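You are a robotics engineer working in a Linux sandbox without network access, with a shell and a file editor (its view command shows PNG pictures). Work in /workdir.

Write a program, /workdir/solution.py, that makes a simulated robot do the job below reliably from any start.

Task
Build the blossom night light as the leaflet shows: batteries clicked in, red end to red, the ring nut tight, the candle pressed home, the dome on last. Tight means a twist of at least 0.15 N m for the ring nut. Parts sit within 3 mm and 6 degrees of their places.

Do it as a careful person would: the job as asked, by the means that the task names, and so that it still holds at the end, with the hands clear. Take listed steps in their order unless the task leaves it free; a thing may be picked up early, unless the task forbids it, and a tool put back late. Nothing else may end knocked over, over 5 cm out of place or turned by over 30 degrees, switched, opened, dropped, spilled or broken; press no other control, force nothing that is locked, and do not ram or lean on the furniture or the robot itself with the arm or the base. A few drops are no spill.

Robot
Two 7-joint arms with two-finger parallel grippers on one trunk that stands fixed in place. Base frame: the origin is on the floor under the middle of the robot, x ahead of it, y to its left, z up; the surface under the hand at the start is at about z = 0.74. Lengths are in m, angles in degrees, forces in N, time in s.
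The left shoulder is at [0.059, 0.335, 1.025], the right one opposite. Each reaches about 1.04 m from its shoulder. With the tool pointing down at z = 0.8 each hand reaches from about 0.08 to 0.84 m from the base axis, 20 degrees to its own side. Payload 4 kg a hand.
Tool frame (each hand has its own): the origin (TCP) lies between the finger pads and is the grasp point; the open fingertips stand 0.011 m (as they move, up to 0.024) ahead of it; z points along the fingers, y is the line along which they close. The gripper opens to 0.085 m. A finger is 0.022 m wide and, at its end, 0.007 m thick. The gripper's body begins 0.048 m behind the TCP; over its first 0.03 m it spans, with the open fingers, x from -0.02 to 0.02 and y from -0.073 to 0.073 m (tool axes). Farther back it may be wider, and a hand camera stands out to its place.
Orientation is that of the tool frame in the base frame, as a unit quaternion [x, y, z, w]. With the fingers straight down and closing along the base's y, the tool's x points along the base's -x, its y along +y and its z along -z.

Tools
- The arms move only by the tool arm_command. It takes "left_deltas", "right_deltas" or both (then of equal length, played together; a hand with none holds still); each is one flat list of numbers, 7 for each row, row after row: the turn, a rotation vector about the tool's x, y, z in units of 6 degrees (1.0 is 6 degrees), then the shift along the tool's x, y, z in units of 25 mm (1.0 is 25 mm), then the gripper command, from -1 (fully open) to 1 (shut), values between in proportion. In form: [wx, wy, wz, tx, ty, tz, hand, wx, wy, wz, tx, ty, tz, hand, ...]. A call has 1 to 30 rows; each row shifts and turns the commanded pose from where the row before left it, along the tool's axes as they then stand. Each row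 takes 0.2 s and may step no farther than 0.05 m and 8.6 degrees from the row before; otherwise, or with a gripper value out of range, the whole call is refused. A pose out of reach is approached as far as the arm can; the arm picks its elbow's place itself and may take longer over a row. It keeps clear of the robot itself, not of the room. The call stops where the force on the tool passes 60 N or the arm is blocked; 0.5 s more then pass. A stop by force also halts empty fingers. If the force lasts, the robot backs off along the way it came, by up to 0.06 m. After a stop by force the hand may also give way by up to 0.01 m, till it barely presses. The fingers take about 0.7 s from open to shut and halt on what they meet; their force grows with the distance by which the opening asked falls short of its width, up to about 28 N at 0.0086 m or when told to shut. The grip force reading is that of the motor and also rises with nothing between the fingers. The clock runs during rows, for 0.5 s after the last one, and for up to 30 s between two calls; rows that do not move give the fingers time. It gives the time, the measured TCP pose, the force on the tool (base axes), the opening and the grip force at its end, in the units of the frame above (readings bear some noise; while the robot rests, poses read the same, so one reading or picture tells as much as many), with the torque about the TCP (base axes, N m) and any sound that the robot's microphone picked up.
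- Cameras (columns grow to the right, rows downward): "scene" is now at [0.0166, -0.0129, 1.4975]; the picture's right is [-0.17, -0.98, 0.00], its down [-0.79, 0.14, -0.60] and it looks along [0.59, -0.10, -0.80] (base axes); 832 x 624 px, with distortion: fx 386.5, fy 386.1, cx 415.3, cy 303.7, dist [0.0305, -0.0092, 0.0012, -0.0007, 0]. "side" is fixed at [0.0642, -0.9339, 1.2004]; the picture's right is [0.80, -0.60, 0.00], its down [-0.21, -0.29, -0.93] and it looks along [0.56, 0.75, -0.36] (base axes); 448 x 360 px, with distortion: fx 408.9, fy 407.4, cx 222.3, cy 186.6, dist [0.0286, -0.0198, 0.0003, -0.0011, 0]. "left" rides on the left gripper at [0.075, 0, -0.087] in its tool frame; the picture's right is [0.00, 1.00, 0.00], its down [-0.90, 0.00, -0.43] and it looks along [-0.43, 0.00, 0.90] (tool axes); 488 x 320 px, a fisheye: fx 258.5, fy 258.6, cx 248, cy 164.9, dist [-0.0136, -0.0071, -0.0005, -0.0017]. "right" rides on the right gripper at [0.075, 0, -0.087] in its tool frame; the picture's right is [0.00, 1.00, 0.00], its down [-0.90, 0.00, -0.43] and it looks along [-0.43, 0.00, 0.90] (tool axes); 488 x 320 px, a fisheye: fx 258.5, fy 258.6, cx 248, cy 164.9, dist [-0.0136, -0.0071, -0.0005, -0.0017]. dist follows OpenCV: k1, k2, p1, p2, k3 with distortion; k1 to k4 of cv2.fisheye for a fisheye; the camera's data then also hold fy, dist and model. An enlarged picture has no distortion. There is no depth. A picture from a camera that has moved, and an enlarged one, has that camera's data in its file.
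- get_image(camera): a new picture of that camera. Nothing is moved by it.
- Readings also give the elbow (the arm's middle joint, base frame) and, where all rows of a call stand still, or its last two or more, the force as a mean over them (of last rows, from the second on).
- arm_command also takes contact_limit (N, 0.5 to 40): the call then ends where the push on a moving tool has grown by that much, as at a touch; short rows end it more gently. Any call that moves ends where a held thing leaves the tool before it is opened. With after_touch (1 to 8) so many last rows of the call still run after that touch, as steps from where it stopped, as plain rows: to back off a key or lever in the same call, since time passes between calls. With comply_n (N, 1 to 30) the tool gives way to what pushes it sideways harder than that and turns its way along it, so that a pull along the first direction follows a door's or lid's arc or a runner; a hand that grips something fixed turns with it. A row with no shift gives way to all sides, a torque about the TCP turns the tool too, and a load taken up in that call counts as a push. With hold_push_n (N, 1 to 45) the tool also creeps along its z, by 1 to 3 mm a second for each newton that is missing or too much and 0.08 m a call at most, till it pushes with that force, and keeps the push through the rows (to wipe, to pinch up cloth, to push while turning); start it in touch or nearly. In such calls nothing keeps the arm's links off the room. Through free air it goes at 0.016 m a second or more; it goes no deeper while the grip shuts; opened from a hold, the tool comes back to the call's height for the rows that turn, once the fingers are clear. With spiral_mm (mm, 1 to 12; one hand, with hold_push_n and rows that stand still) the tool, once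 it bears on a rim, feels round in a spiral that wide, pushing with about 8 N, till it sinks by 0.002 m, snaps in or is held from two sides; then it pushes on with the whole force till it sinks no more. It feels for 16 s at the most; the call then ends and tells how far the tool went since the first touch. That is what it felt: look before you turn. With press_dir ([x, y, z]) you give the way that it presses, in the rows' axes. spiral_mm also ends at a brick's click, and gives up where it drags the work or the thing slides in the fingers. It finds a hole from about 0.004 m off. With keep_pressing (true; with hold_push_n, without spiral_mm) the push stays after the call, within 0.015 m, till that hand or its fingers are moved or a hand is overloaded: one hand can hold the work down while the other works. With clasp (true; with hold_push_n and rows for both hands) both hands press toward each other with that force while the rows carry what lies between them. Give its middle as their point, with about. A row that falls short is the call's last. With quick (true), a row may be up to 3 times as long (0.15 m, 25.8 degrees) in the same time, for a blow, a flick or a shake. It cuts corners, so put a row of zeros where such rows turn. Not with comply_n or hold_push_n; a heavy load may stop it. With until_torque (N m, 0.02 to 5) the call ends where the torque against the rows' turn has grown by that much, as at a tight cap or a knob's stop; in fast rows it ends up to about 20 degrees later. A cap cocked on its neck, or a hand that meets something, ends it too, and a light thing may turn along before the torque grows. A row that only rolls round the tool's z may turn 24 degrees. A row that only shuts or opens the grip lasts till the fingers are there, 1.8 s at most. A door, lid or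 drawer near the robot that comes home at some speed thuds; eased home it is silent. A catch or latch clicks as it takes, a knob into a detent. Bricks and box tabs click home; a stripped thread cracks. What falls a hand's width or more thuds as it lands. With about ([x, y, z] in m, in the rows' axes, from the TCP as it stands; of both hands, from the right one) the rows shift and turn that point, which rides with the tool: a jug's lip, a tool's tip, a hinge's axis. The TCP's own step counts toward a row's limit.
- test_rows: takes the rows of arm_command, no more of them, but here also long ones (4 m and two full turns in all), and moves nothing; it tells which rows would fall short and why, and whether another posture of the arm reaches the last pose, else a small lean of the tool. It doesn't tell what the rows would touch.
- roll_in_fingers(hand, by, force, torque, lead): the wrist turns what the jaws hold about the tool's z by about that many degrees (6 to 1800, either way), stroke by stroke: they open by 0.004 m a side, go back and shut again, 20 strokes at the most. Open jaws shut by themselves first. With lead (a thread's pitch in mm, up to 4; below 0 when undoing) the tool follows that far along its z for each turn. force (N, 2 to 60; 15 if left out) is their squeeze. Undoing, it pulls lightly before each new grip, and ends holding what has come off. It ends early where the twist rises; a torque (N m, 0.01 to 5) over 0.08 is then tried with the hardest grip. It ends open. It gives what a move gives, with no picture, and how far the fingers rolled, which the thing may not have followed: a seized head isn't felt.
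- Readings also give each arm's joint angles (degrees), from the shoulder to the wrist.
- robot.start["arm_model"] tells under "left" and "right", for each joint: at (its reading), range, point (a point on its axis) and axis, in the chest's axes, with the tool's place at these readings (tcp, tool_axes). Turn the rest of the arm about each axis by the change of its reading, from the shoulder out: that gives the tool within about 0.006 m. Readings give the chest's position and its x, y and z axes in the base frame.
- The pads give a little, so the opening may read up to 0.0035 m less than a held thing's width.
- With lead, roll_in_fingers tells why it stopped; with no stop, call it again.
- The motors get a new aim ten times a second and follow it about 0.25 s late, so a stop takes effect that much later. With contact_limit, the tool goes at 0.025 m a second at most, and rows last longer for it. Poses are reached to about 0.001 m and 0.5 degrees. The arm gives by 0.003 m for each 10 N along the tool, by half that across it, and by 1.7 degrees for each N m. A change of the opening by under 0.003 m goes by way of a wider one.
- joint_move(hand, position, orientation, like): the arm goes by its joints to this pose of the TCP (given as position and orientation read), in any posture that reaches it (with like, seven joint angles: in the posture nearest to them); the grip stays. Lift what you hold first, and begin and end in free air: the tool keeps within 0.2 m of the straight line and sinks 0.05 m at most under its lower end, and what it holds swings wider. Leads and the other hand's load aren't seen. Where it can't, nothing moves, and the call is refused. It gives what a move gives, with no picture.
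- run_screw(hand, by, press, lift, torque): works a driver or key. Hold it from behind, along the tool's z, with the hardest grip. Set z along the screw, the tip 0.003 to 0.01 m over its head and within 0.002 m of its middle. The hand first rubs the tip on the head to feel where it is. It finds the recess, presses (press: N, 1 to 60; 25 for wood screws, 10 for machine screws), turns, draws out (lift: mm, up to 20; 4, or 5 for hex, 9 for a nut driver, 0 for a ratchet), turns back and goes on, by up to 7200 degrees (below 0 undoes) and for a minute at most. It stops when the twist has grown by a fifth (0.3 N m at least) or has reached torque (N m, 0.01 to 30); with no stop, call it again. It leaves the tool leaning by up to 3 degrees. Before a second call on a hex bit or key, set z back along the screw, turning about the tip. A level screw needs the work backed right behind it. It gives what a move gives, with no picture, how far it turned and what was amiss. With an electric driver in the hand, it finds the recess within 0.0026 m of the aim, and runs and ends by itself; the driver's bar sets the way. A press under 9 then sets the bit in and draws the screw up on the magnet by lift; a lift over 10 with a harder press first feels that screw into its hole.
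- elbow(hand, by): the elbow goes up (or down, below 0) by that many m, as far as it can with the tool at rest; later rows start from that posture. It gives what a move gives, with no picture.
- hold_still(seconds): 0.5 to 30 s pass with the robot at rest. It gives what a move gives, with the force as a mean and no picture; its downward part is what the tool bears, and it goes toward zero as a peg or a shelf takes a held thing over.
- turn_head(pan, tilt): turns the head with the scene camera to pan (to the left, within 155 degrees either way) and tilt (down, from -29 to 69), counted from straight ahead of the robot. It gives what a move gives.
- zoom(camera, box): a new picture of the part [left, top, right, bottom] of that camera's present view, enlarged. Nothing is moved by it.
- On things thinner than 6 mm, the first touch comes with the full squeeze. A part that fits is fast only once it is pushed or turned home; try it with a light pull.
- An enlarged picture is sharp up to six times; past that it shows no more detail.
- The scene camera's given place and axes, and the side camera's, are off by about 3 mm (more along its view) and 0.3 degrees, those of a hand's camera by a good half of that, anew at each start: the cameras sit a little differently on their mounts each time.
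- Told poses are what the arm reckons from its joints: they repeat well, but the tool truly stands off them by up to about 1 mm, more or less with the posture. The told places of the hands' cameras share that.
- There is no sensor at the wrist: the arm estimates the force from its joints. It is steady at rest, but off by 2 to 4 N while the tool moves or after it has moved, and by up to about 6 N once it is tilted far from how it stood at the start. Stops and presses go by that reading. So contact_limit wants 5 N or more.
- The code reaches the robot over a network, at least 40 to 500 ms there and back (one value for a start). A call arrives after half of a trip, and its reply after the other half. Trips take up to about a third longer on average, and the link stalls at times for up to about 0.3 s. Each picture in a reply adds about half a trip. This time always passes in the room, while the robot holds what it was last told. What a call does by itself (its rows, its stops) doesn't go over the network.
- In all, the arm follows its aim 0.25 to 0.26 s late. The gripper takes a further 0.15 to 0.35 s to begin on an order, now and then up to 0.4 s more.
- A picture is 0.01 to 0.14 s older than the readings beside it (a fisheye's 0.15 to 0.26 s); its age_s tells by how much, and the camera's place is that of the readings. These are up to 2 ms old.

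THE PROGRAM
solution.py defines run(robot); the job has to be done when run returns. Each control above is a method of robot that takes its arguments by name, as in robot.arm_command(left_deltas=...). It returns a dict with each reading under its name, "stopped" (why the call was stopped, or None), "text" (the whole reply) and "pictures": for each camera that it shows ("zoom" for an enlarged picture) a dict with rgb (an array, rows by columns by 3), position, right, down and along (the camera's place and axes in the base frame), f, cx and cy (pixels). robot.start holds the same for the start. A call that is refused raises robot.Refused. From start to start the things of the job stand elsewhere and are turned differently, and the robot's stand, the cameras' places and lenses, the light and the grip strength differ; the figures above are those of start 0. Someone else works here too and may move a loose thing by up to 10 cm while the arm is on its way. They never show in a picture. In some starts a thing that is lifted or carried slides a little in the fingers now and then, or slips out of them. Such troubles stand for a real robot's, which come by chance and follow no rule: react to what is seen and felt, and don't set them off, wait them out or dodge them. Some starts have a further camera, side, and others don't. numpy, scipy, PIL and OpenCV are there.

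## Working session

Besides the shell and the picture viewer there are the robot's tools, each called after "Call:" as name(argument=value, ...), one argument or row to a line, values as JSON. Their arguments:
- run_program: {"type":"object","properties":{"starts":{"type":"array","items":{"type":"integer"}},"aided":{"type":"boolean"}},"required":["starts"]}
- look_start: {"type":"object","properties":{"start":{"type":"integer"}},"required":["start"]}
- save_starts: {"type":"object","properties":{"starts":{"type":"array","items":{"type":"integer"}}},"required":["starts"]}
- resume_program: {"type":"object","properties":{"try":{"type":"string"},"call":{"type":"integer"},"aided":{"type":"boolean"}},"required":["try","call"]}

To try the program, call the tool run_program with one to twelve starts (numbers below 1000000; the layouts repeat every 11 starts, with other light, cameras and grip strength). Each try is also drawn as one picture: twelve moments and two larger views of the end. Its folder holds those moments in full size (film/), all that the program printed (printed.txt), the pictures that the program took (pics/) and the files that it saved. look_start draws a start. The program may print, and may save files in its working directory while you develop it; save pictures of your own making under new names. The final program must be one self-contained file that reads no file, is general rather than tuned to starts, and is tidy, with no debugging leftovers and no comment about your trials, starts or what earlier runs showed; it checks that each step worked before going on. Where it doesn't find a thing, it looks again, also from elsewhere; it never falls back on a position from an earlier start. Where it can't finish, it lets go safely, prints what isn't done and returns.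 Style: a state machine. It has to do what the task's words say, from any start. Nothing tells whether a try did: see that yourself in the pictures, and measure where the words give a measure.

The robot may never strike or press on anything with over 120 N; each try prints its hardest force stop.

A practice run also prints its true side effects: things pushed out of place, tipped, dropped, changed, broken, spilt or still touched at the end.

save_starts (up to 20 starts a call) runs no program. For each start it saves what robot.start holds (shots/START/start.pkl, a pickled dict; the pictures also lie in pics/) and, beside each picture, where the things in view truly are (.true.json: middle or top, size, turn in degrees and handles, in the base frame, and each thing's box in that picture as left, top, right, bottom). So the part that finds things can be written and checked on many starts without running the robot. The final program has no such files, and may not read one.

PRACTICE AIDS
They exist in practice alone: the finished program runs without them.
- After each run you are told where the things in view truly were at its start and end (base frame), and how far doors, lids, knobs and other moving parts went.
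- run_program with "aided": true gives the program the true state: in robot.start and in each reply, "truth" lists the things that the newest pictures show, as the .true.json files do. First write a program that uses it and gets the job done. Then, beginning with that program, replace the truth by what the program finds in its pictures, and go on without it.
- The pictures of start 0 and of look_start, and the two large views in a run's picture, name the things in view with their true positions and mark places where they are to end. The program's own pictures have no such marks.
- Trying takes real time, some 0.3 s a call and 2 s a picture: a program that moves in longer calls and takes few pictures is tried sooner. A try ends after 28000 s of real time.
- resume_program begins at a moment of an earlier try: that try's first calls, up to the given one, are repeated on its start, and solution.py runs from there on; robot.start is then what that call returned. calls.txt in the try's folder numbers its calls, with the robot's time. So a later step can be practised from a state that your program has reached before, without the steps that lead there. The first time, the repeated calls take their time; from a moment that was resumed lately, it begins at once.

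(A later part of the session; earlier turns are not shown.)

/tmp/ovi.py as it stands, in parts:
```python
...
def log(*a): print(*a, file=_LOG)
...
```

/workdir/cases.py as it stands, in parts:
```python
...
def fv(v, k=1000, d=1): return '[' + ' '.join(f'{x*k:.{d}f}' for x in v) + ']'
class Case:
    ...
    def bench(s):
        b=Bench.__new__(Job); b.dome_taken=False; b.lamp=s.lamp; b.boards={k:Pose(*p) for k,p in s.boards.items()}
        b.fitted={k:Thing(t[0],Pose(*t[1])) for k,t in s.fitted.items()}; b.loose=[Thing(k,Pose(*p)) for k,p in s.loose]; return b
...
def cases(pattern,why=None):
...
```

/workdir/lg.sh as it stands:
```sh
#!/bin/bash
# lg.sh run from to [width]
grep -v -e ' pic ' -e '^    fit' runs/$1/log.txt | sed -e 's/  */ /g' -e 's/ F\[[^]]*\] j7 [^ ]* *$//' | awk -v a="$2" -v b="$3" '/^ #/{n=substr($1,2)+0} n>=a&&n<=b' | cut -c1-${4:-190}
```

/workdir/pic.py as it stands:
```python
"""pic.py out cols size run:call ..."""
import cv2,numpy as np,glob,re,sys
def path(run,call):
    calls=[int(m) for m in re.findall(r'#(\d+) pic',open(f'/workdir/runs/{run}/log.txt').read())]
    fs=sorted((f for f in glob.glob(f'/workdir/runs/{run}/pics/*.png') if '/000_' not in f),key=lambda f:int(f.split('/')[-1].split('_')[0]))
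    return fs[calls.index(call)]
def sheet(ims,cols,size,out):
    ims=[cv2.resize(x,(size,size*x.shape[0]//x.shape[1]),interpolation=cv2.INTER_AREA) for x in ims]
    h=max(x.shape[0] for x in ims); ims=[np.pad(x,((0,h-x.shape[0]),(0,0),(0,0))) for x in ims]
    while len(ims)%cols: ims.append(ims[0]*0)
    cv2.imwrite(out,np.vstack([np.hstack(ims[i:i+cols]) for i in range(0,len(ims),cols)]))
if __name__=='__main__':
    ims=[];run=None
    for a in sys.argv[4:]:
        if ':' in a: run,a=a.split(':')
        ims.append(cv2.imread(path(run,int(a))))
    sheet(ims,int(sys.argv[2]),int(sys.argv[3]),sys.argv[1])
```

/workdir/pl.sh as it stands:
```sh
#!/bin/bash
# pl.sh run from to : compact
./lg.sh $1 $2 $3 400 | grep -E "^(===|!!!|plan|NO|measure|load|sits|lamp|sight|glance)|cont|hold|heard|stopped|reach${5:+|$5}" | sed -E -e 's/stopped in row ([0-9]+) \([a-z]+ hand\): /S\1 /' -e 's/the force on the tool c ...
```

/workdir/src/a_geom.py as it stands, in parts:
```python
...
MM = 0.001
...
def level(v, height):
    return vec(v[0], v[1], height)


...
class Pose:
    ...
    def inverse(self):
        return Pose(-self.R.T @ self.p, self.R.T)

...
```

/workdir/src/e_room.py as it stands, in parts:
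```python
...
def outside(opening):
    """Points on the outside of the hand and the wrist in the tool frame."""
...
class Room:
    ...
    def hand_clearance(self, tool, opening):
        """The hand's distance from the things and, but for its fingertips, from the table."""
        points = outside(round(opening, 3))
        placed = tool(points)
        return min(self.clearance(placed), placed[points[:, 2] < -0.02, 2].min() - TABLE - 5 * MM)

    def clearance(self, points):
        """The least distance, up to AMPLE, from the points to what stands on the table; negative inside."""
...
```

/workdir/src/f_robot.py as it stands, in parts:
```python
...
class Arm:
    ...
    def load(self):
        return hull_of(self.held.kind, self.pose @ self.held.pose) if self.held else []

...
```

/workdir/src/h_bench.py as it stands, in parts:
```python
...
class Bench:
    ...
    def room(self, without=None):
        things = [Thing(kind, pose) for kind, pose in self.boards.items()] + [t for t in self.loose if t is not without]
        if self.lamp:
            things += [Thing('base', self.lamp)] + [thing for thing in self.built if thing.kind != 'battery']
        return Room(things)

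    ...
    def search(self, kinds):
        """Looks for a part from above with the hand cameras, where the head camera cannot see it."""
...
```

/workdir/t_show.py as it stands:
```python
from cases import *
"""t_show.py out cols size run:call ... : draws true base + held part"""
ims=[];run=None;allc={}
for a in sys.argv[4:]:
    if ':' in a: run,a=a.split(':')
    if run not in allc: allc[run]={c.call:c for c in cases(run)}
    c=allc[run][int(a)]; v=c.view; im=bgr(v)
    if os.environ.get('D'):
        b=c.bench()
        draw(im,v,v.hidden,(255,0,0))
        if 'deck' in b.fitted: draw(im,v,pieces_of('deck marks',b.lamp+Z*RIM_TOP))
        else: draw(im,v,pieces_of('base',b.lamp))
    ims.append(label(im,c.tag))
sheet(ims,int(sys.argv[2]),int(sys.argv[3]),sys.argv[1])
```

```bash
cd /workdir; grep -n -E '^  #(1157|116[0-5]|117[25-9]) ' runs/021_start35/log.txt | cut -c1-130; grep -h 'handright\|handleft' runs/021_*/log.txt | grep 'by0.06' | cut -c1-110 | head -40; cat > /tmp/a.py <<'E'
import sys; sys.path.insert(0,'/workdir')
from cases import *
for c in cases('021_start35'):
    if c.call in (1158,1159,1162,1166,1173,1177): print(c.call,c.cam,c.arms['right_joint angles'],c.arms['right_elbow'])
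for c in cases('021_start38'):
    if 145<c.call<156: print(c.call,c.cam,c.arms['right_joint angles'],c.arms['right_elbow'],c.arms['right_position'],c.arms['left_position'])
import pickle
s=pickle.load(open(glob.glob('/workdir/shots/*/start.pkl')[0],'rb'))
print(s['arm_model']['right'])
E
OMP_NUM_THREADS=1 python3 /tmp/a.py; ./lg.sh 021_start38 143 152 200 | grep -v '^ [a-z]'
```

```text
1858:  #1157 1724s r25 [601.0 -244.3 875.9] f54 l23 op39.1 F[0 2 -0] j7 38,51,-72/50  
1866:  #1160 1728s r17 [566.8 75.8 1008.5] f66 l0 op39.1 F[-1 2 1] j7 53,60,-136/22  
1867:  #1161 1732s r0 [566.9 75.5 1008.7] f66 l0 op39.1 F[-0 1 0] j7 53,60,-136/22 handright by0.06 
1868:  #1162 pic scene
1869:  #1163 1735s r8 [565.9 73.9 1007.7] f24 l0 op39.1 F[-0 1 0] j7 54,68,-176/-20  right hand out of reach, approached as far as
1872:  #1164 1736s r24 [564.0 72.0 1018.4] f24 l1 op39.1 F[0 0 1] j7 54,67,-176/-20  right hand out of reach, approached as far as
1875:  #1165 1741s r24 [431.1 -670.0 1030.8] f-40 l0 op39.1 F[2 2 2] j7 -4,51,-136/-11  
1890:  #1172 1751s r22 [603.1 -248.8 873.5] f52 l23 op39.1 F[-0 -0 1] j7 35,52,-73/53  
1898:  #1175 1755s r16 [564.9 61.1 1006.1] f65 l0 op38.8 F[1 1 2] j7 55,59,-134/21  
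1899:  #1176 1758s r0 [565.0 60.9 1006.9] f65 l0 op38.8 F[0 1 3] j7 47,52,-143/21 handright by0.06 
1900:  #1177 pic scene
1901:  #1178 1762s r6 [563.9 59.8 1006.7] f19 l0 op38.8 F[1 1 1] j7 56,68,-175/-25  right hand out of reach, approached as far as 
1904:  #1179 1763s r24 [563.8 58.3 1017.2] f20 l0 op38.8 F[1 3 2] j7 55,67,-176/-25  right hand out of reach, approached as far as
  #696 1060s l0 [530.9 13.7 997.4] f62 l0 op28.3 F[1 -0 3] j7 39,38,-91/-107 handleft by0.06 left hand out of 
  #298 444s r0 [573.7 22.2 990.1] f-55 l0 op29.6 F[1 1 -1] j7 40,47,-84/-98 handright by0.06 right hand out of
  #362 528s r0 [575.0 20.6 986.5] f-56 l0 op29.6 F[1 0 0] j7 44,48,-80/-98 handright by0.06 right hand out of 
  #408 592s r0 [575.5 21.8 986.1] f-55 l0 op29.6 F[1 1 1] j7 43,48,-80/-98 handright by0.06 right hand out of 
  #479 692s r0 [571.1 28.5 992.1] f-55 l0 op29.6 F[1 -1 -0] j7 45,48,-80/-98 handright by0.06 right hand out o
  #542 783s r0 [574.9 21.9 989.6] f-55 l0 op29.6 F[1 -1 1] j7 39,47,-84/-98 handright by0.06 right hand out of
  #606 867s r0 [573.3 21.5 989.2] f-55 l0 op29.6 F[0 0 -1] j7 38,47,-86/-98 handright by0.06 right hand out of
  #684 975s r0 [572.3 38.1 988.3] f-54 l0 op29.6 F[1 2 0] j7 45,50,-79/-97 handright by0.06 right hand out of 
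  #720 1025s r0 [570.3 40.5 992.2] f-54 l0 op29.6 F[2 2 2] j7 43,49,-82/-97 handright by0.06 right hand out of
  #819 1168s r0 [575.0 21.2 988.5] f-55 l0 op29.6 F[-0 0 0] j7 44,48,-80/-98 handright by0.06 right hand out o
  #852 1212s r0 [576.7 19.9 985.5] f-55 l0 op29.6 F[1 1 0] j7 42,48,-80/-97 handright by0.06 right hand out of
  #897 1277s r0 [577.7 20.1 982.7] f-55 l0 op29.6 F[2 1 -0] j7 42,48,-81/-97 handright by0.06 right hand out o
  #931 1322s r0 [576.1 20.0 984.1] f-55 l0 op29.6 F[0 0 -0] j7 44,48,-79/-98 handright by0.06 right hand out o
  #961 1358s r0 [573.3 22.9 987.6] f-55 l0 op29.6 F[0 3 1] j7 44,48,-80/-98 handright by0.06 right hand out of
  #1161 1732s r0 [566.9 75.5 1008.7] f66 l0 op39.1 F[-0 1 0] j7 53,60,-136/22 handright by0.06 
  #1176 1758s r0 [565.0 60.9 1006.9] f65 l0 op38.8 F[0 1 3] j7 47,52,-143/21 handright by0.06 
  #1213 1831s r0 [571.3 68.5 995.2] f65 l0 op40.7 F[1 0 0] j7 44,53,-147/21 handright by0.06 
  #199 314s r0 [574.3 -89.1 999.2] f-69 l0 op29.7 F[0 -1 -1] j7 39,39,-82/-106 handright by0.06 
  #226 362s r0 [575.0 -88.7 998.1] f-68 l0 op29.2 F[-1 -2 -1] j7 41,40,-80/-105 handright by0.06 
  #265 440s l0 [515.5 -29.4 998.5] f57 l0 op29.6 F[-2 1 -0] j7 45,40,-89/-107 handleft by0.06 left hand out of
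  #502 882s r0 [552.0 -85.8 1007.9] f-67 l0 op40.7 F[-1 -0 1] j7 37,35,-85/-106 handright by0.06 right hand ou
1158 right [37.6, 50.9, 68.6, 99.3, 105.0, -73.2, -71.5] [0.328, -0.1361, 1.2849]
1159 right [37.6, 50.9, 68.6, 99.3, 105.0, -73.2, -71.5] [0.328, -0.1361, 1.2849]
1162 scene [52.9, 59.5, 70.7, 31.0, 121.6, -106.6, -136.4] [0.2881, -0.0438, 1.2332]
1166 scene [-3.5, 51.1, 92.7, 75.2, 127.1, -101.1, -136.4] [0.39, -0.362, 1.2841]
1173 right [34.6, 51.9, 67.4, 96.7, 105.5, -76.4, -73.3] [0.341, -0.1469, 1.2799]
1177 scene [46.8, 51.8, 32.6, 35.7, 154.8, -96.7, -143.1] [0.2919, -0.092, 1.282]
146 scene [-13.1, 37.2, 51.4, 84.4, -29.6, 72.9, 27.2] [0.31, -0.396, 1.3569] [0.4281, -0.6698, 0.9504] [0.4299, 0.6701, 0.952]
147 scene [-13.1, 37.2, 51.4, 84.4, -29.6, 72.9, 27.2] [0.31, -0.396, 1.3569] [0.4281, -0.6698, 0.9504] [0.4299, 0.6701, 0.952]
148 scene [-13.1, 37.2, 51.4, 84.4, -29.6, 72.9, 27.2] [0.31, -0.396, 1.3569] [0.4281, -0.6698, 0.9504] [0.4299, 0.6701, 0.952]
149 scene [-13.1, 37.2, 51.4, 84.4, -29.6, 72.9, 27.2] [0.31, -0.396, 1.3569] [0.4281, -0.6698, 0.9504] [0.4299, 0.6701, 0.952]
150 scene [-13.1, 37.2, 51.4, 84.4, -29.6, 72.9, 27.2] [0.31, -0.396, 1.3569] [0.4281, -0.6698, 0.9504] [0.4299, 0.6701, 0.952]
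151 scene [-13.1, 37.2, 51.4, 84.4, -29.6, 72.9, 27.2] [0.31, -0.396, 1.3569] [0.4281, -0.6698, 0.9504] [0.4299, 0.6701, 0.952]
154 scene [-13.1, 37.2, 51.3, 84.6, -29.5, 72.7, 27.3] [0.31, -0.396, 1.3569] [0.4281, -0.6698, 0.9503] [0.4304, 0.6708, 0.9494]
155 scene [-13.1, 37.2, 51.3, 84.6, -29.5, 72.7, 27.3] [0.31, -0.396, 1.3569] [0.4281, -0.6698, 0.9503] [0.4304, 0.6708, 0.9494]
{'at': [-13.49, 15.45, -46.18, 87.06, 11.23, 82.21, 146.81], 'range': [[-175.0, 175.0], [-126.0, 126.0], [-175.0, 175.0], [2.0, 145.0], [-175.0, 175.0], [-117.0, 117.0], [-175.0, 175.0]], 'point': [[0.06, -0.33, -0.1284], [0.0587, -0.3352, 0.0], [0.1118, -0.3545, 0.2028], [0.163, -0.3623, 0.4068], [0.3326, -0.244, 0.3799], [0.4204, -0.1864, 0.3656], [0.4205, -0.1863, 0.1982]], 'axis': [[0.0, 0.0, 1.0], [0.2333, 0.9724, 0.0], [-0.2591, 0.0622, -0.9639], [-0.5147, 0.8355, 0.1922], [-0.8295, -0.542, 0.1347], [-0.5471, 0.8371, -0.0008], [-0.0011, 0.0002, 1.0]], 'slides': [False, False, False, False, False, False, False], 'tcp': [0.4206, -0.1863, 0.0561], 'tool_axes': [[-1.0, 0.0004, -0.0011], [0.0004, 1.0, -0.0002], [0.0011, -0.0002, -1.0]]}
 #143 267s r1 [498.9 -182.9 780.1] f19 l0 op27.5
 #144 268s r5 [498.3 -182.9 830.1] f20 l0 op27.5
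 #145 273s r17 [428.1 -669.8 950.4] f-40 l0 op27.5
survey 5s boards {'rack': ('[635.0 135.3 740.0]', 92.7), 'rest': ('[514.8 145.3 740.0]', 90.0), 'leaflet': ('[771.9 -97.1 740.0]', -0.5)} 
=== fit_candle at 273s call 151
plan candle [503 -181 750] t90 left c16.5 w21 take f25 l48 -> lamp f90 l42 0s
 #152 284s l26 [426.6 -198.4 952.0] f-49 l47 op85.3 F[-0 0 -1] j7 74,56,-44/-47 left hand out of reach, approached as far as the arm can: row 19 (row 19: the arm would meet the other arm; short by 0.0
!!! Hitch('the left arm did not get where it was sent (out of reach)')
=== recover at 284s call 152
```

```bash
cd /workdir; ./pl.sh 021_start35 264 345 170 | grep -v '^lamp' | awk '/cont/{n++; if(n%4!=0) next} {print}' | head -60
```

```text
measure 0s leaf [640.6 -107.8 762.0] y129.7 t180.0 h10 ERR [0.6 1.2 0.0] true y-111 t180
plan leaf [641 -108 784] t180 left c16.7 w12 take f-105 l48 -> room f0 l37 2s
load False t179.8 ERR [0.6 1.7 0.0] t180 in [-8.8 0.0 20.2] [-42.6 -0.0] TRUEin [-7.6 0.1 21.6]
load t94.8 ERR [0.5 0.2 1.1] t95 in [-8.8 0.0 20.2] [-42.6 -0.0] TRUEin [-8.6 0.2 21.4]
plan leaf [382 39 749] t74 right c12.4 w29 take f180 l32 -> lamp ('pick', 1) f90 l42 2s
measure 0s leaf [363.4 41.3 750.6] y-123.7 t73.3 h-176 ERR [-0.6 0.3 1.6] true y-126 t74
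plan leaf [384 43 744] t73 right c12.5 w29 take f-176 l32 -> lamp ('pick', 1) f90 l41 1s
 #288 426s r2 [336.6 39.6 768.1] f-176 l32 op42.9 F[3 2 0] cont8 
load t73.4 ERR [-0.4 0.1 -0.3] t77 in [-14.4 0.5 29.9] [37.9 -0.0] TRUEin [-14.9 0.3 29.9]
load t2.0 ERR [-0.8 1.5 3.5] t3 in [-11.3 -0.3 28.7] [37.0 1.3] TRUEin [-14.7 0.4 30.4]
 #298 444s r0 [573.7 22.2 990.1] f-55 l0 op29.6 F[1 1 -1] handright by0.06 right hand out of reach, approached as far as the arm can: row 1
sight leaf [566.5 31.9 962.0] y-33.6 t43.4 h-54 ERR [1.5 -2.1 2.0] true y-33 t45 [39.3 -0.8] TRUEin [-14.6 0.3 30.1]
load t0.5 ERR [0.2 1.1 4.4] t1 in [-11.3 0.4 27.3] [39.3 -0.8] TRUEin [-15.1 0.3 29.8]
 #307 457s r1 [632.9 -218.3 833.7] f89 l43 op29.6 F[1 -0 0] cont10 
 #312 464s r11 [632.6 -222.1 833.8] f89 l43 op29.6 F[1 -1 0] cont5 S3 touch
 #318 469s r11 [633.9 -220.3 833.6] f89 l43 op29.6 F[2 -0 3] cont5 S3 touch
 #324 475s r11 [632.9 -224.7 833.6] f89 l44 op29.6 F[3 -0 1] cont5 S4 touch
sight leaf [568.2 31.2 960.4] y-33.6 t45.7 h-54 ERR [2.2 -2.8 2.4] true y-33 t48 [41.1 -0.4] TRUEin [-15.4 0.5 29.1]
load t0.4 ERR [0.1 0.8 5.1] t2 in [-11.1 0.1 26.2] [41.1 -0.4] TRUEin [-15.3 0.0 29.1]
 #338 496s r1 [632.6 -219.8 832.2] f90 l46 op29.6 F[1 2 0] cont10 
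 #343 503s r12 [632.9 -222.5 831.5] f89 l46 op29.6 F[0 -1 1] cont5 S4 touch
```

```bash
cd /workdir; grep -n 'PICK_DEPTH =\|PICK_DEPTH,' src/*.py | head -3; cat > /tmp/a.py <<'E'
import re,glob,numpy as np
rows=[]
for f in sorted(glob.glob('/workdir/runs/0(19|2)*/log.txt'.replace('(19|2)','[12][019]'))):
    if not re.search(r'/(019|020|021)_',f): continue
    L=open(f).read().split('\n')
    for i,l in enumerate(L):
        m=re.match(r'load True (leaf|pink|yellow|candle) \[\S+ \S+ (\S+)\] y\S+ t(\S+) h\S+ ERR \[(\S+) (\S+) (\S+)\].* in \[(\S+) (\S+) (\S+)\] \[(\S+) (\S+)\]',l)
        if m and float(m[2])>815 and float(m[3])<8:
            rows.append((m[1] if m[1] in('leaf','candle') else 'blossom',float(m[10]),float(m[4]),float(m[5]),float(m[6]),f[14:25]))
for k in ('leaf','blossom','candle'):
  for lo,hi in ((-60,-30),(-30,-10),(-10,10),(10,25),(25,60)):
    a=np.array([r[2:5] for r in rows if r[0]==k and lo<=r[1]<hi])
    if len(a): print(k,lo,hi,len(a),'xy rms %.1f'%np.sqrt((a[:,:2]**2).sum(1).mean()),'z mean %.1f sd %.1f min %.1f max %.1f'%(a[:,2].mean(),a[:,2].std(),a[:,2].min(),a[:,2].max()))
import collections
print(collections.Counter((r[0],r[5]) for r in rows if abs(r[4])>2.5))
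E
python3 /tmp/a.py; ./pl.sh 021_start34 387 472 170 | grep -v '^lamp' | awk '/cont/{n++; if(n%5!=0) next} {print}' | head -40
```

```text
src/b_shapes.py:10:PICK_DEPTH = 10 * MM
leaf -60 -30 9 xy rms 1.5 z mean -1.2 sd 0.6 min -2.0 max -0.2
leaf -30 -10 6 xy rms 1.1 z mean -0.6 sd 0.6 min -1.6 max 0.1
leaf -10 10 47 xy rms 1.1 z mean 0.0 sd 0.6 min -1.2 max 1.6
leaf 10 25 5 xy rms 1.7 z mean 3.0 sd 2.2 min 0.3 max 6.1
leaf 25 60 22 xy rms 1.2 z mean 4.9 sd 1.0 min 2.8 max 6.4
blossom -60 -30 4 xy rms 1.4 z mean 0.7 sd 0.4 min 0.3 max 1.4
blossom -30 -10 13 xy rms 2.4 z mean -0.6 sd 0.8 min -1.9 max 0.8
blossom -10 10 22 xy rms 0.8 z mean -0.3 sd 0.6 min -1.7 max 0.7
blossom 10 25 3 xy rms 0.4 z mean -0.9 sd 0.5 min -1.5 max -0.2
blossom 25 60 13 xy rms 1.9 z mean 0.4 sd 0.7 min -0.3 max 2.2
candle -60 -30 10 xy rms 0.7 z mean 0.8 sd 1.8 min -3.7 max 2.8
candle -10 10 42 xy rms 2.0 z mean 0.0 sd 2.2 min -3.5 max 8.1
candle 10 25 1 xy rms 2.0 z mean -1.7 sd 0.0 min -1.7 max -1.7
candle 25 60 2 xy rms 2.9 z mean -1.4 sd 0.7 min -2.0 max -0.7
Counter({('leaf', '021_start35'): 24, ('candle', '020_start37'): 3, ('candle', '020_start34'): 2, ('candle', '021_start42'): 2, ('candle', '020_start36'): 1})
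measure 0s leaf [705.8 -118.8 748.3] y164.8 t73.3 h97 ERR [1.8 -0.8 -0.7] true y-32 t74
plan leaf [708 -140 742] t73 right c23.4 w29 take f-83 l24 -> rack f180 l49 0s
load t73.6 ERR [1.6 -0.3 -4.6] t79 in [18.6 -0.9 29.4] [-43.5 -0.3] TRUEin [20.0 0.7 25.1]
load False t0.1 ERR [3.7 -3.0 -2.1] t10 in [18.6 -0.9 29.4] [-43.5 -0.3] TRUEin [19.4 2.1 25.3]
 #405 574s r11 [607.1 165.0 810.7] f-179 l50 op27.9 F[-0 2 1] cont5 S9 touch
 #413 584s r1 [608.1 166.3 817.0] f-179 l50 op27.9 F[-0 1 0] cont10 
 #420 595s r11 [612.0 164.8 810.8] f-179 l50 op27.9 F[-1 1 1] cont5 S9 touch
load False t0.4 ERR [3.9 -3.8 -2.5] t10 in [18.6 -0.9 29.4] [-43.5 -0.3] TRUEin [19.2 3.0 24.8]
 #432 609s r1 [610.0 164.3 817.6] f-179 l49 op27.9 F[-1 0 -0] cont10 
 #439 620s r11 [607.7 167.1 810.7] f-179 l49 op27.9 F[0 1 1] cont5 S8 touch
load False t0.5 ERR [4.0 -3.2 -1.6] t10 in [18.6 -0.9 29.4] [-43.5 -0.3] TRUEin [19.9 2.3 25.3]
 #451 634s r2 [607.8 164.3 816.7] f-180 l49 op27.9 F[-2 1 0] cont10 
 #458 645s r11 [609.8 165.1 810.5] f-180 l50 op27.9 F[-1 2 2] cont5 S8 touch
 #466 655s r1 [604.0 165.2 817.6] f-180 l50 op27.9 F[-1 1 0] cont10 
!!! Hitch('the leaf pick does not find its hole')
=== recover at 664s call 472
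```

```bash
cd /workdir; ./lg.sh 021_start34 470 514 200 | grep -v '^ [a-z]' | cut -c1-200; grep leaf runs/021_start34/log.txt | sed -n '60,200p' | grep '^   leaf' | grep -v 't0.0' | head
```

```text
 #470 661s r11 [612.4 164.7 810.4] f-180 l49 op27.9 F[-1 0 1] j7 64,60,69/63 cont5 stopped in row 9 (right hand): the force on the tool changed by as much as was asked; the commanded pose now lies on 
 #471 662s r1 [613.6 164.3 817.6] f-180 l49 op27.9
 #472 664s r4 [613.3 164.7 842.8] f-180 l50 op27.9
!!! Hitch('the leaf pick does not find its hole')
=== recover at 664s call 472
 #473 666s r6 [613.0 165.1 902.5] f-180 l50 op27.9
 #474 672s r30 [451.3 -569.1 1032.2] f-16 l6 op27.9
 #475 674s r3 [429.8 -668.7 1033.3] f-40 l0 op27.9
 #476 674s r1 [429.6 -670.8 1030.2] f-40 l0 op27.9
survey 4s boards {'rack': ('[651.8 197.4 740.0]', 90.1), 'rest': ('[516.0 196.7 740.0]', 90.3), 'leaflet': ('[773.2 -47.4 740.0]', -0.0)} 
=== fit_leaf at 674s call 482
 #483 682s r30 [489.6 -383.7 1030.2] f30 l17 op0.0 F[-1 1 -0] j7 23,7,46/16 heard: thud
!!! Hitch('the leaf left the fingers')
=== recover at 682s call 483
 #484 685s r13 [429.3 -671.3 949.2] f-40 l0 op0.0
survey 3s boards {'rack': ('[651.8 197.4 740.0]', 90.1), 'rest': ('[516.1 196.7 740.0]', 90.3), 'leaflet': ('[773.2 -47.0 740.0]', 0.1)} 
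=== fit_leaf at 685s call 490
plan leaf [493 -445 745] t74 left c11.4 w29 take f-42 l40 -> lamp ('pick', 1) f66 l34 1s
 #491 697s l30 [442.1 -399.7 820.4] f-116 l40 op85.1
 #492 698s l1 [444.0 -401.9 821.6] f-116 l40 op85.1
 #494 701s l6 [444.5 -401.4 821.5] f-42 l40 op85.1
measure 0s leaf [471.3 -424.5 762.0] y128.5 t180.0 h8 ERR [0.3 0.5 0.0] true y-111 t180
plan leaf [471 -425 784] t180 left c19.0 w12 take f135 l48 -> room f180 l37 1s
 #496 706s l12 [464.9 -418.3 814.8] f135 l48 op22.0
 #497 708s l2 [464.8 -417.8 780.0] f135 l48 op22.0 F[-1 2 1] j7 61,69,91/93 cont8 
 #498 710s l1 [465.4 -418.8 783.4] f135 l48 op11.6
load True leaf [471.9 -425.3 762.0] y128.5 t179.9 h-92 ERR [0.9 0.7 0.0] true y-114 t180 in [9.8 0.0 21.1] [42.6 0.0] TRUEin [9.9 -1.1 21.0]
 #500 712s l5 [465.0 -417.9 825.8] f135 l48 op11.6
 #501 715s l16 [440.6 -50.4 799.0] f180 l37 op11.6
load True leaf [421.4 -50.2 785.6] y116.1 t97.0 h-180 ERR [1.4 0.8 -2.4] true y-89 t95 in [7.3 0.3 22.3] [41.2 -0.1] TRUEin [9.8 -0.6 21.2]
 #503 717s l2 [441.3 -50.8 780.9] f-180 l38 op11.6 F[-0 -0 6] j7 21,79,130/141 cont10 
 #504 718s l3 [441.3 -51.1 780.4] f-180 l38 op11.6 F[1 -0 2] j7 21,79,130/141 cont6 stopped in row 3 (left hand): the force on the tool changed by as much as was asked; the commanded pose now lies on 
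!!! Hitch('something is in the way on the table')
=== recover at 718s call 504
 #505 720s l6 [441.6 -51.3 840.9] f-180 l38 op11.6
 #506 727s l30 [432.4 568.7 1031.1] f16 l5 op11.6
 #507 728s l3 [431.8 670.7 1030.2] f40 l0 op11.6
survey 3s boards {'rack': ('[651.8 197.4 740.0]', 90.1), 'rest': ('[516.0 196.4 740.0]', 90.3), 'leaflet': ('[773.3 -47.2 740.0]', -0.1)} 
=== fit_leaf at 728s call 513
 #514 736s l30 [430.0 291.9 1030.2] f-51 l18 op0.0 F[-0 -7 3] j7 0,23,46/32 heard: thud
!!! Hitch('the leaf left the fingers')
=== recover at 736s call 514
   leaf [703.7 -118.7 750.7] y25.6 t74.2 h101 ERR [-0.3 -0.7 1.7] true y-32 t74 s0.74 
   leaf [477.4 -431.1 750.7] y110.6 t73.9 h138 ERR [6.4 -6.1 -11.3] true y-111 t180 s0.81 
   leaf [672.7 452.7 762.0] y68.3 t180.0 h-22 ERR [2.7 4.7 0.0] true y63 t180 s0.59 
   leaf [279.8 135.4 750.7] y-4.3 t74.3 h24 ERR [-1.2 0.4 1.7] true y-78 t74 s0.83 
```

```bash
cd /workdir; ./lg.sh 021_start34 483 490 200 | grep '^ [a-z]' | cut -c1-100;  ./lg.sh 021_start34 522 537 200 | grep -v '^ [a-z]' | cut -c1-160; python3 t_show.py v/a.png 3 420 021_start34:502 021_start34:533 021_start34:489
```

```text
 dome [695.6 -362.7 817.5] y0.0 t0.0 h0 ERR [1.6 0.3 0.5] true y-84 t0 s1.00 
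 pink [827.8 227.3 765.5] y0.0 t0.0 h0 ERR [0.8 1.3 -0.5] true y166 t0 s0.91 
 pink [617.1 101.5 773.5] y0.0 t0.0 h0 ERR [1.1 1.5 -0.5] true y43 t0 s0.89 
 yellow [626.9 401.5 765.5] y0.0 t0.0 h0 ERR [-0.1 1.5 -0.5] true y102 t0 s0.88 
 yellow [437.7 367.9 765.5] y0.0 t0.0 h0 ERR [-0.3 0.9 -0.5] true y118 t0 s0.87 
 battery [378.7 284.6 747.2] y83.1 t90.0 h83 ERR [-0.3 1.6 0.2] true y-5 t0 s0.85 
 leaf [477.4 -431.1 750.7] y110.6 t73.9 h138 ERR [6.4 -6.1 -11.3] true y-111 t180 s0.81 
 battery [405.3 71.0 747.2] y-53.7 t90.0 h-54 ERR [-0.7 1.0 0.2] true y-144 t0 s0.74 
 base [590.0 -42.7 772.0] y-99.8 t0.0 h0 ERR [2.0 0.3 0.0] true y-99 t0 s1.00
 #523 751s l15 [653.6 473.2 832.8] f59 l48 op85.1
 #525 753s l6 [653.2 471.6 832.4] f135 l48 op85.1
measure 1s leaf [669.8 449.8 760.8] y61.7 t178.9 h164 ERR [-0.2 1.8 -1.2] true y63 t180
plan leaf [670 450 783] t179 left c16.0 w12 take f135 l48 -> room f179 l36 2s
 #527 758s l3 [663.4 456.4 814.2] f134 l48 op22.4
 #528 760s l2 [663.4 455.9 779.3] f136 l48 op22.4 F[-1 1 -0] j7 -27,58,-42/-55 cont8 
 #529 761s l1 [664.1 455.9 782.6] f135 l48 op11.6
load True leaf [670.4 449.4 760.8] y61.8 t178.9 h176 ERR [-0.6 0.4 -1.2] true y63 t180 in [10.2 -0.1 21.2] [43.2 -0.5] TRUEin [8.8 0.1 21.0]
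 #531 763s l5 [663.3 455.6 824.4] f136 l48 op11.6
 #532 771s l30 [441.2 -49.4 882.8] f179 l36 op11.6
 #533 773s l4 [441.0 -49.4 798.2] f179 l36 op11.6
load True leaf [421.6 -48.9 784.1] y91.5 t96.4 h180 ERR [1.6 0.1 -3.9] true y91 t96 in [7.3 0.3 22.8] [42.2 -0.3] TRUEin [11.0 0.2 20.6]
 #535 774s l1 [439.4 -50.2 779.7] f179 l37 op11.6 F[2 -0 2] j7 21,78,132/141 cont10 
 #536 776s l3 [440.3 -50.4 779.5] f179 l37 op11.6 F[1 -2 2] j7 21,78,132/141 cont6 stopped in row 3 (left hand): the force on the tool changed by as much as was
!!! Hitch('something is in the way on the table')
=== recover at 776s call 536
 #537 778s l5 [440.0 -49.9 839.0] f179 l38 op11.6Traceback (most recent call last):
  File "/workdir/t_show.py", line 7, in <module>
    c=allc[run][int(a)]; v=c.view; im=bgr(v)
      ~~~~~~~~~^^^^^^^^
KeyError: 533
```

View /workdir/v/a.png

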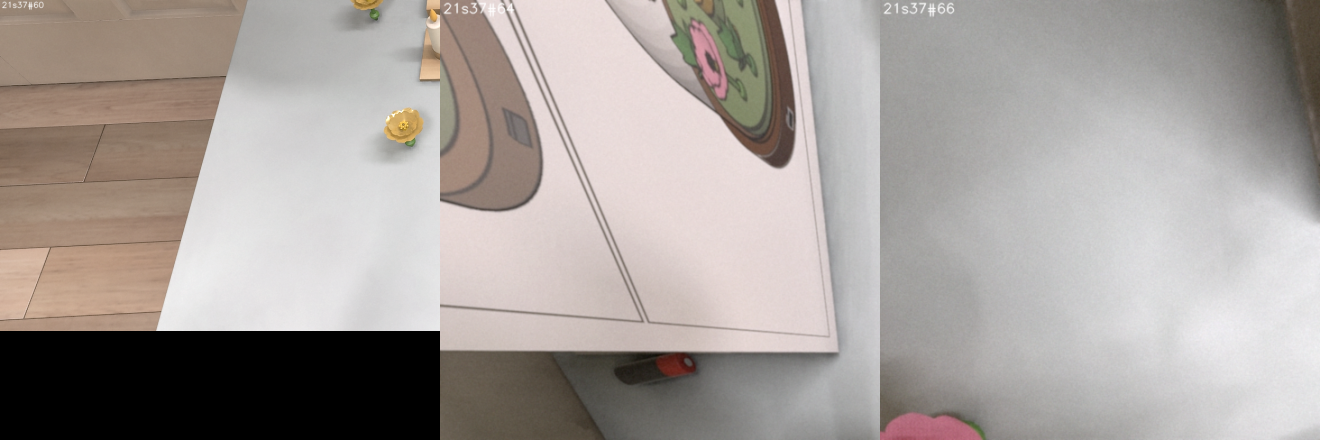

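```bash
cd /workdir; python3 t_show.py v/a.png 3 420 021_start34:502 021_start34:534 021_start34:489
```

```text
(no output)
```

View /workdir/v/a.png

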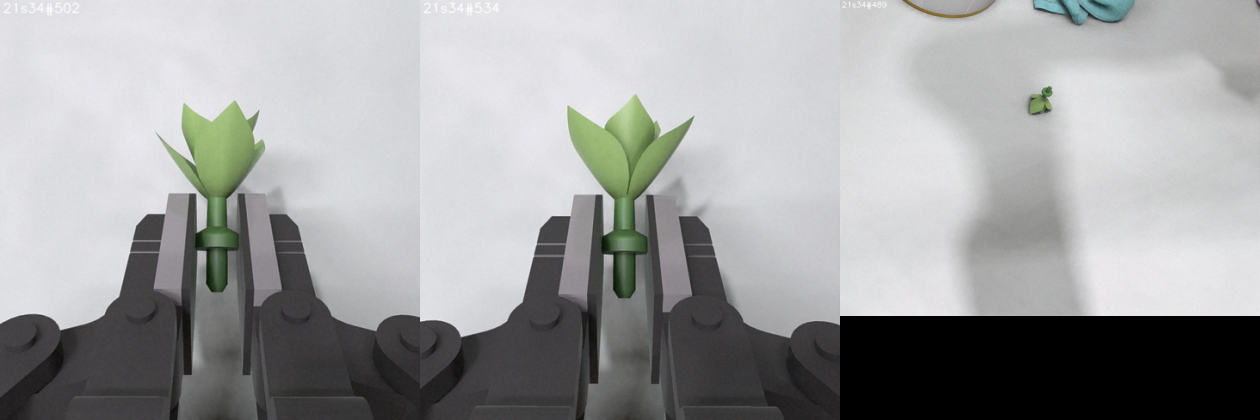

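```bash
cd /workdir; cat > /tmp/a.py <<'E'
import sys; sys.path.insert(0,'/workdir')
from cases import *
for c in cases('021_start34'):
    if c.call in (502,534):
        b=c.bench(); room=b.room()
        for z in (799,780,769):
            tool=Pose(level(c.tool.p,z*MM),c.tool.R)
            pts=tool(outside(0.012))
            d=[room.clearance(p[None]) for p in pts]
            i=np.argmin(d); print(z,fv([room.hand_clearance(tool,0.012)]),fv(outside(0.012)[i]),fv(pts[i]),fv(c.lamp.p))
        print(fv(tool.inverse()(c.lamp(Z*0.1375))+0), [ (t['name'],t['centre']) for t in c.truth])
        tool=Pose(level(c.tool.p,780*MM),c.tool.R); print('candle tip in tool',fv(tool.inverse()(c.lamp(Z*0.1375))))
        print(c.arms['left_joint angles'],c.arms['left_elbow'])
E
OMP_NUM_THREADS=1 python3 /tmp/a.py; cat runs/021_start34/printed.txt | tail -22
```

```text
799 [8.0] [-62.0 0.0 -150.0] [580.5 -50.2 881.3] [590.0 -42.7 740.0]
780 [7.0] [-62.0 0.0 -150.0] [580.5 -50.2 862.3] [590.0 -42.7 740.0]
769 [1.0] [-62.0 0.0 -150.0] [580.5 -50.2 851.3] [590.0 -42.7 740.0]
[-53.7 7.4 -176.7] [('lamp base', [0.588, -0.043, 0.772]), ('deck', [0.588, -0.044, 0.781]), ('leaf pick', [0.535, -0.034, 0.792]), ('blossom pick', [0.616, 0.1, 0.774]), ('leaf pick', [0.597, 0.009, 0.792]), ('blossom pick', [0.438, 0.367, 0.766]), ('leaf pick', [0.42, -0.051, 0.788]), ('blossom pick', [0.827, 0.226, 0.766]), ('leaf pick', [0.579, -0.097, 0.792]), ('blossom pick', [0.627, 0.4, 0.766]), ('dome', [0.694, -0.363, 0.817]), ('battery', [0.406, 0.07, 0.747]), ('battery', [0.379, 0.283, 0.747]), ('ring nut', [0.588, -0.043, 0.797]), ('electric candle', [0.588, -0.042, 0.835]), ('cell rest', [0.515, 0.195, 0.75])]
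candle tip in tool [-60.4 7.4 -167.9]
[20.3, 77.2, -50.0, 42.5, 21.6, 98.3, 129.1] [0.4462, 0.1951, 1.1228]
799 [10.4] [-62.0 0.0 -150.0] [579.5 -50.9 883.6] [590.0 -42.7 740.0]
780 [8.4] [-62.0 0.0 -150.0] [579.5 -50.9 864.6] [590.0 -42.7 740.0]
769 [2.4] [-62.0 0.0 -150.0] [579.5 -50.9 853.6] [590.0 -42.7 740.0]
[-56.4 8.3 -175.4] [('lamp base', [0.588, -0.043, 0.772]), ('deck', [0.588, -0.044, 0.781]), ('leaf pick', [0.535, -0.034, 0.792]), ('blossom pick', [0.616, 0.1, 0.774]), ('leaf pick', [0.597, 0.009, 0.792]), ('blossom pick', [0.438, 0.367, 0.766]), ('leaf pick', [0.42, -0.049, 0.788]), ('blossom pick', [0.827, 0.226, 0.766]), ('leaf pick', [0.579, -0.097, 0.792]), ('blossom pick', [0.627, 0.4, 0.766]), ('dome', [0.694, -0.363, 0.817]), ('battery', [0.406, 0.07, 0.747]), ('battery', [0.379, 0.283, 0.747]), ('ring nut', [0.588, -0.043, 0.797]), ('electric candle', [0.588, -0.042, 0.835]), ('cell rest', [0.515, 0.195, 0.75])]
candle tip in tool [-62.9 8.3 -166.6]
[21.0, 75.6, -46.1, 43.8, 19.0, 96.8, 130.9] [0.442, 0.191, 1.1339]
While setting the deck on the base: the hand met something on its way down to the deck
While planting the leaves: the leaf left the fingers
While planting the leaves: the leaf left the fingers
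While planting the leaves: the leaf pick does not find its hole
While planting the leaves: the leaf left the fingers
While planting the leaves: something is in the way on the table
While planting the leaves: the leaf left the fingers
While planting the leaves: something is in the way on the table
While planting the leaves: the leaf left the fingers
While planting the blossoms: the pink left the fingers
While planting the blossoms: the yellow left the fingers
While planting the blossoms: the yellow left the fingers
While planting the blossoms: the left arm did not get where it was sent (out of reach)
While planting the blossoms: the left arm did not get where it was sent (out of reach)
While planting the blossoms: the left arm did not get where it was sent (out of reach)
While planting the blossoms: the left arm did not get where it was sent (out of reach)
While planting the blossoms: the left arm did not get where it was sent (out of reach)
While planting the blossoms: the left arm did not get where it was sent (out of reach)
While planting the blossoms: the left arm did not get where it was sent (out of reach)
Not done: planting the blossoms, checking the picks, setting the dome on.
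robot time 1289 calls 796 pics 321
```

```bash
cd /workdir; sed -n 1,90p src/b_shapes.py | grep -n -i "candle" ; for s in 36 39 40 41; do echo "#### $s"; grep -n 'INJECT\|===\|!!!\|While' runs/021_start$s/log.txt | cut -c1-120 | tail -n +2 | awk '/===/{last=$0; next} {if(last) print last; last=""; print}' | head -24; done
```

```text
71:    'candle': [('cream', lathe((12, 10.5), (62, 10.5))), ('flame', lathe((63, 1.5), (69, 3.4), (76, 2.8), (85, 0.3)))],
#### 36
387:=== fit_leaf at 286s call 183
418:INJECT leaf row 12 of 15
420:!!! Hitch('the leaf left the fingers')
573:=== fit_leaf at 443s call 273
583:!!! Hitch('no hand can get at the part')
603:=== fit_leaf at 466s call 285
613:!!! Hitch('no hand can get at the part')
634:=== fit_leaf at 495s call 298
644:!!! Hitch('no hand can get at the part')
664:=== fit_leaf at 523s call 310
674:!!! Hitch('no hand can get at the part')
694:=== fit_leaf at 552s call 322
704:!!! Hitch('no hand can get at the part')
725:=== fit_leaf at 581s call 335
736:!!! Hitch('no hand can get at the part')
756:=== fit_leaf at 608s call 348
767:!!! Hitch('no hand can get at the part')
#### 39
81:=== fit_battery at 50s call 31
99:INJECT battery row 3 of 18
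101:!!! Hitch('the battery left the fingers')
197:=== fit_deck at 156s call 87
218:INJECT deck row 13 of 14
220:!!! Hitch('the deck left the fingers')
287:=== fit_nut at 238s call 128
306:INJECT nut row 7 of 16
308:!!! Hitch('the nut left the fingers')
535:=== fit_candle at 404s call 244
553:INJECT candle row 6 of 13
555:!!! Hitch('the candle left the fingers')
577:=== fit_candle at 428s call 263
589:!!! Hitch('the hand met something on its way down to the candle')
611:=== fit_candle at 455s call 277
621:!!! Hitch('no hand can get at the part')
644:=== fit_candle at 488s call 290
655:!!! Hitch('no hand can get at the part')
677:=== fit_candle at 518s call 303
688:!!! Hitch('no hand can get at the part')
710:=== fit_candle at 547s call 316
720:!!! Hitch('no hand can get at the part')
743:=== fit_candle at 577s call 329
754:!!! Hitch('no hand can get at the part')
#### 40
115:=== fit_battery at 93s call 49
155:!!! Hitch('the fingers did not close on the battery')
181:=== fit_battery at 160s call 83
198:INJECT battery row 12 of 15
200:!!! Hitch('the battery left the fingers')
201:=== recover at 187s call 93
236:!!! Hitch('the hand met something on its way down to the battery')
237:=== recover at 217s call 107
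272:!!! Hitch('the hand met something on its way down to the battery')
273:=== recover at 245s call 121
308:!!! Hitch('no hand can get at the battery on the lamp')
309:=== recover at 267s call 134
344:!!! Hitch('the hand met something on its way down to the battery')
345:=== recover at 296s call 148
380:!!! Hitch('the hand met something on its way down to the battery')
#### 41
80:=== fit_battery at 47s call 30
98:INJECT battery row 2 of 15
100:!!! Hitch('the battery left the fingers')
195:=== fit_deck at 144s call 85
219:INJECT deck row 14 of 14
221:!!! Hitch('the deck left the fingers')
246:=== fit_deck at 177s call 106
272:!!! Hitch('the lamp is not where it was')
273:=== recover at 202s call 118
276:!!! Hitch('the deck left the fingers')
338:=== fit_nut at 245s call 145
356:INJECT nut row 2 of 19
358:!!! Hitch('the nut left the fingers')
611:=== fit_candle at 428s call 279
629:INJECT candle row 12 of 12
631:!!! Hitch('the candle left the fingers')
653:=== fit_candle at 456s call 298
659:!!! Hitch('the candle is not where it was')
682:=== fit_candle at 479s call 311
689:!!! Hitch('the candle is not where it was')
712:=== fit_candle at 500s call 325
718:!!! Hitch('the candle is not where it was')
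740:=== fit_candle at 520s call 337
747:!!! Hitch('the candle is not where it was')
```

```bash
cd /workdir; grep -E '^   battery|^measure|^plan|^NO|!!!|INJECT|^survey' runs/021_start37/log.txt | cut -c1-170 | head -24; for s in 36 39 40; do echo "## $s"; grep -E '^measure|^NO|^survey|   base' runs/021_start$s/log.txt | tail -4 | cut -c1-170; done; cat t_plan.py
```

```text
survey 5s boards {'rack': ('[650.9 42.7 740.0]', 90.2), 'rest': ('[534.2 47.7 740.0]', 88.3), 'leaflet': ('[773.3 -201.3 740.0]', -0.6)} 
   battery [408.5 23.6 747.2] y102.9 t90.0 h103 ERR [-0.5 -2.4 0.2] true y15 t0 s0.82 
   battery [848.9 39.7 747.2] y-162.9 t90.0 h-163 ERR [1.9 -3.3 0.2] true y108 t0 s0.78 
survey 6s boards {'rack': ('[650.4 45.0 740.0]', 90.3), 'rest': ('[533.7 49.7 740.0]', 88.3), 'leaflet': ('[773.0 -199.0 740.0]', -0.4)} 
   battery [407.9 25.3 747.2] y102.5 t90.0 h103 ERR [-1.1 -0.7 0.2] true y15 t0 s0.82 
   battery [848.4 42.4 747.2] y-163.0 t90.0 h-163 ERR [1.4 -0.6 0.2] true y108 t0 s0.78 
plan battery [408 25 747] t90 right c2.8 w14 take f103 l0 -> lamp ('battery', 1) f0 l12 1s
measure 0s battery [409.7 25.8 747.2] y105.8 t90.0 h106 ERR [0.7 -0.2 0.2] true y15 t0
plan battery [410 26 747] t90 right c3.0 w14 take f106 l0 -> lamp ('battery', 1) f0 l12 0s
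plan battery [848 42 747] t90 left c13.0 w50 take f-73 l48 -> room  f-90 l0 1s
measure 0s battery [907.5 21.9 747.2] y-167.2 t90.0 h-167 ERR [0.5 0.9 0.2] true y-80 t131
NO PLAN battery [907.5 21.9 747.2] 1s
NO PLAN battery [907.5 21.9 747.2] 2s
!!! Hitch('no hand can get at the part')
survey 4s boards {'rack': ('[650.3 45.0 740.0]', 90.3), 'rest': ('[533.6 49.7 740.0]', 88.6), 'leaflet': ('[773.2 -198.8 740.0]', -0.3)} 
   battery [909.1 20.5 747.2] y-171.2 t90.0 h-171 ERR [2.1 -0.5 0.2] true y-80 t131 s0.76 
NO PLAN battery [909.1 20.5 747.2] 2s
measure 0s battery [908.8 19.9 747.2] y-172.0 t90.0 h-172 ERR [1.8 -1.1 0.2] true y-80 t131
NO PLAN battery [908.8 19.9 747.2] 2s
!!! Hitch('no hand can get at the part')
survey 4s boards {'rack': ('[650.4 45.0 740.0]', 90.2), 'rest': ('[533.6 49.8 740.0]', 88.3), 'leaflet': ('[773.0 -198.6 740.0]', -0.4)} 
   battery [909.1 20.5 747.2] y-171.3 t90.0 h-171 ERR [2.1 -0.5 0.2] true y-80 t131 s0.77 
NO PLAN battery [909.1 20.5 747.2] 2s
measure 0s battery [909.8 19.9 747.2] y-171.9 t90.0 h-172 ERR [2.8 -1.1 0.2] true y-80 t131
## 36
   base [651.5 -195.9 772.0] y-110.8 t0.0 h0 ERR [1.5 0.1 0.0] true y-110 t0 s1.00
NO PLAN leaf [615.7 -3.0 742.3] 3s
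measure 0s leaf [618.3 17.7 748.4] y146.0 t74.7 h84 ERR [0.3 -0.3 -0.6] true y7 t74
NO PLAN leaf [616.0 -3.4 742.6] 4s
## 39
   base [612.2 -89.4 772.0] y-108.9 t0.0 h0 ERR [0.2 0.6 0.0] true y-109 t0 s1.00
NO PLAN candle [641.8 15.5 750.5] 4s
measure 0s candle [600.7 11.2 750.5] y-168.0 t90.0 h-168 ERR [0.7 1.2 0.5] true y101 t90
NO PLAN candle [642.3 20.0 750.5] 3s
## 40
measure 0s battery [582.1 -233.6 766.5] y25.3 t73.8 h7 ERR [-0.9 1.4 0.5] true y-58 t48
survey 6s boards {'rack': ('[650.3 45.9 740.0]', 90.3), 'rest': ('[515.1 45.3 740.0]', 90.2), 'leaflet': ('[773.1 -198.4 740.0]', -0.3)} 
   base [578.2 -187.6 772.0] y-92.9 t0.0 h0 ERR [1.2 -0.6 0.0] true y-93 t0 s1.00
measure 0s battery [582.5 -233.6 767.4] y-34.2 t72.4 h6 ERR [-0.5 1.4 1.4] true y-58 t48
from cases import *
from t_sur2 import old
class Fake:
    class Refused(Exception): pass
    def __init__(s,n): s.start=pickle.load(open(f'shots/{n}/start.pkl','rb'))
def views(n):
    if n in (1,6): return [c.view for c in cases(f'015_start{n}') if 'overview' in c.why or '_ovw' in c.why][6:12]
    return old(n)[0]
def show(J,p,thing):
    if p is None: return 'NONE '+thing.kind+str(thing.pose.p)
    put=J.frames[p.place.frame]@p.put
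    return '%s%s(%.2f,%.2f) %s c%.1f t%d->%s t%d'%(thing.kind[:4],'~' if thing.lying and thing.kind!='battery' else '',*thing.pose.p[:2],p.arm.name[0],p.cost,between(p.take.axis,-Z)+.5,p.place.frame[:2],between(put.axis,-Z)+.5)
def job(n):
    J=Job(Fake(n)); fn=f'/tmp/sur{n}.pkl'
    if not os.path.exists(fn):
        J.survey(views(n)); P=lambda p:(p.p,p.R)
        pickle.dump((P(J.lamp),{k:P(p) for k,p in J.boards.items()},[(t.kind,P(t.pose)) for t in J.loose],P(J.bare[0].pose),J.bare[0].focal,J.bare[0].centre,J.bare[1]),open(fn,'wb'))
    l,b,lo,vp,f,c,d=pickle.load(open(fn,'rb'))
    J.lamp=Pose(*l); J.boards={k:Pose(*p) for k,p in b.items()}; J.loose=[Thing(k,Pose(*p)) for k,p in lo]; J.bare=View(np.zeros(d.shape+(3,),np.float32),Pose(*vp),f,c),d
    return J
def simulate(J,limit=1.5):
    out=[]
    def do(pbk):
        owner=J.nearest_arm(J.lamp.p)
        for k in range(5):
            ts=sorted((t for t in J.loose if t.kind in pbk),key=lambda t: norm(t.middle-owner.shoulder)+t.lying*(t.kind in PICKS))
            if not ts: return
            t0=time.time()
            for thing in ts:
                p=J.plan_for(thing,pbk[thing.kind],J.arms)
                if p: break
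                out.append(show(J,p,thing))
            if p and (p.cost>limit or p.place.frame!='lamp' or k): out.append(show(J,p,thing)+(' %.0fs'%(time.time()-t0) if time.time()-t0>3 else ''))
            J.loose.remove(thing)
            if p is None: return None,thing
            if p.place.frame=='lamp': J.fitted[p.place.slot or thing.kind]=Thing(thing.kind,p.place.pose); return p,thing
            J.loose.append(settled(Thing(thing.kind,J.frames[p.place.frame]@p.place.pose)))
        out.append('LOOP')
    class Stop(Exception): pass
    def bring(pbk): do(pbk); raise Stop
    J.bring=bring
    for f in [J.fit_battery]*2+[J.fit_deck,J.fit_nut,J.fit_candle]+[J.fit_leaf]*4+[J.fit_blossom]*4+[J.fit_dome]:
        try: f()
        except Stop: pass
    return out
if __name__=='__main__':
  for n in [int(a) for a in sys.argv[1:]]:
    J=job(n); print(n,'lamp',fv(J.lamp.p[:2],1,2),' | '.join(simulate(J,4.3)))
```

```bash
cd /workdir; cat > /tmp/a.py <<'E'
import sys; sys.path.insert(0,'/workdir')
from cases import *
out=[]
for r in (36,39,40,41):
    cs=[c for c in cases(f'021_start{r}') if 'measure' in c.why]
    out+=[f'021_start{r}:{c.call}' for c in cs[-2:]]
print(' '.join(out))
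E
A=$(OMP_NUM_THREADS=1 python3 /tmp/a.py); echo $A; python3 t_show.py v/a.png 4 340 $A
```

```text
021_start36:351 021_start36:353 021_start39:332 021_start39:334 021_start40:158 021_start40:160 021_start41:365 021_start41:367
```

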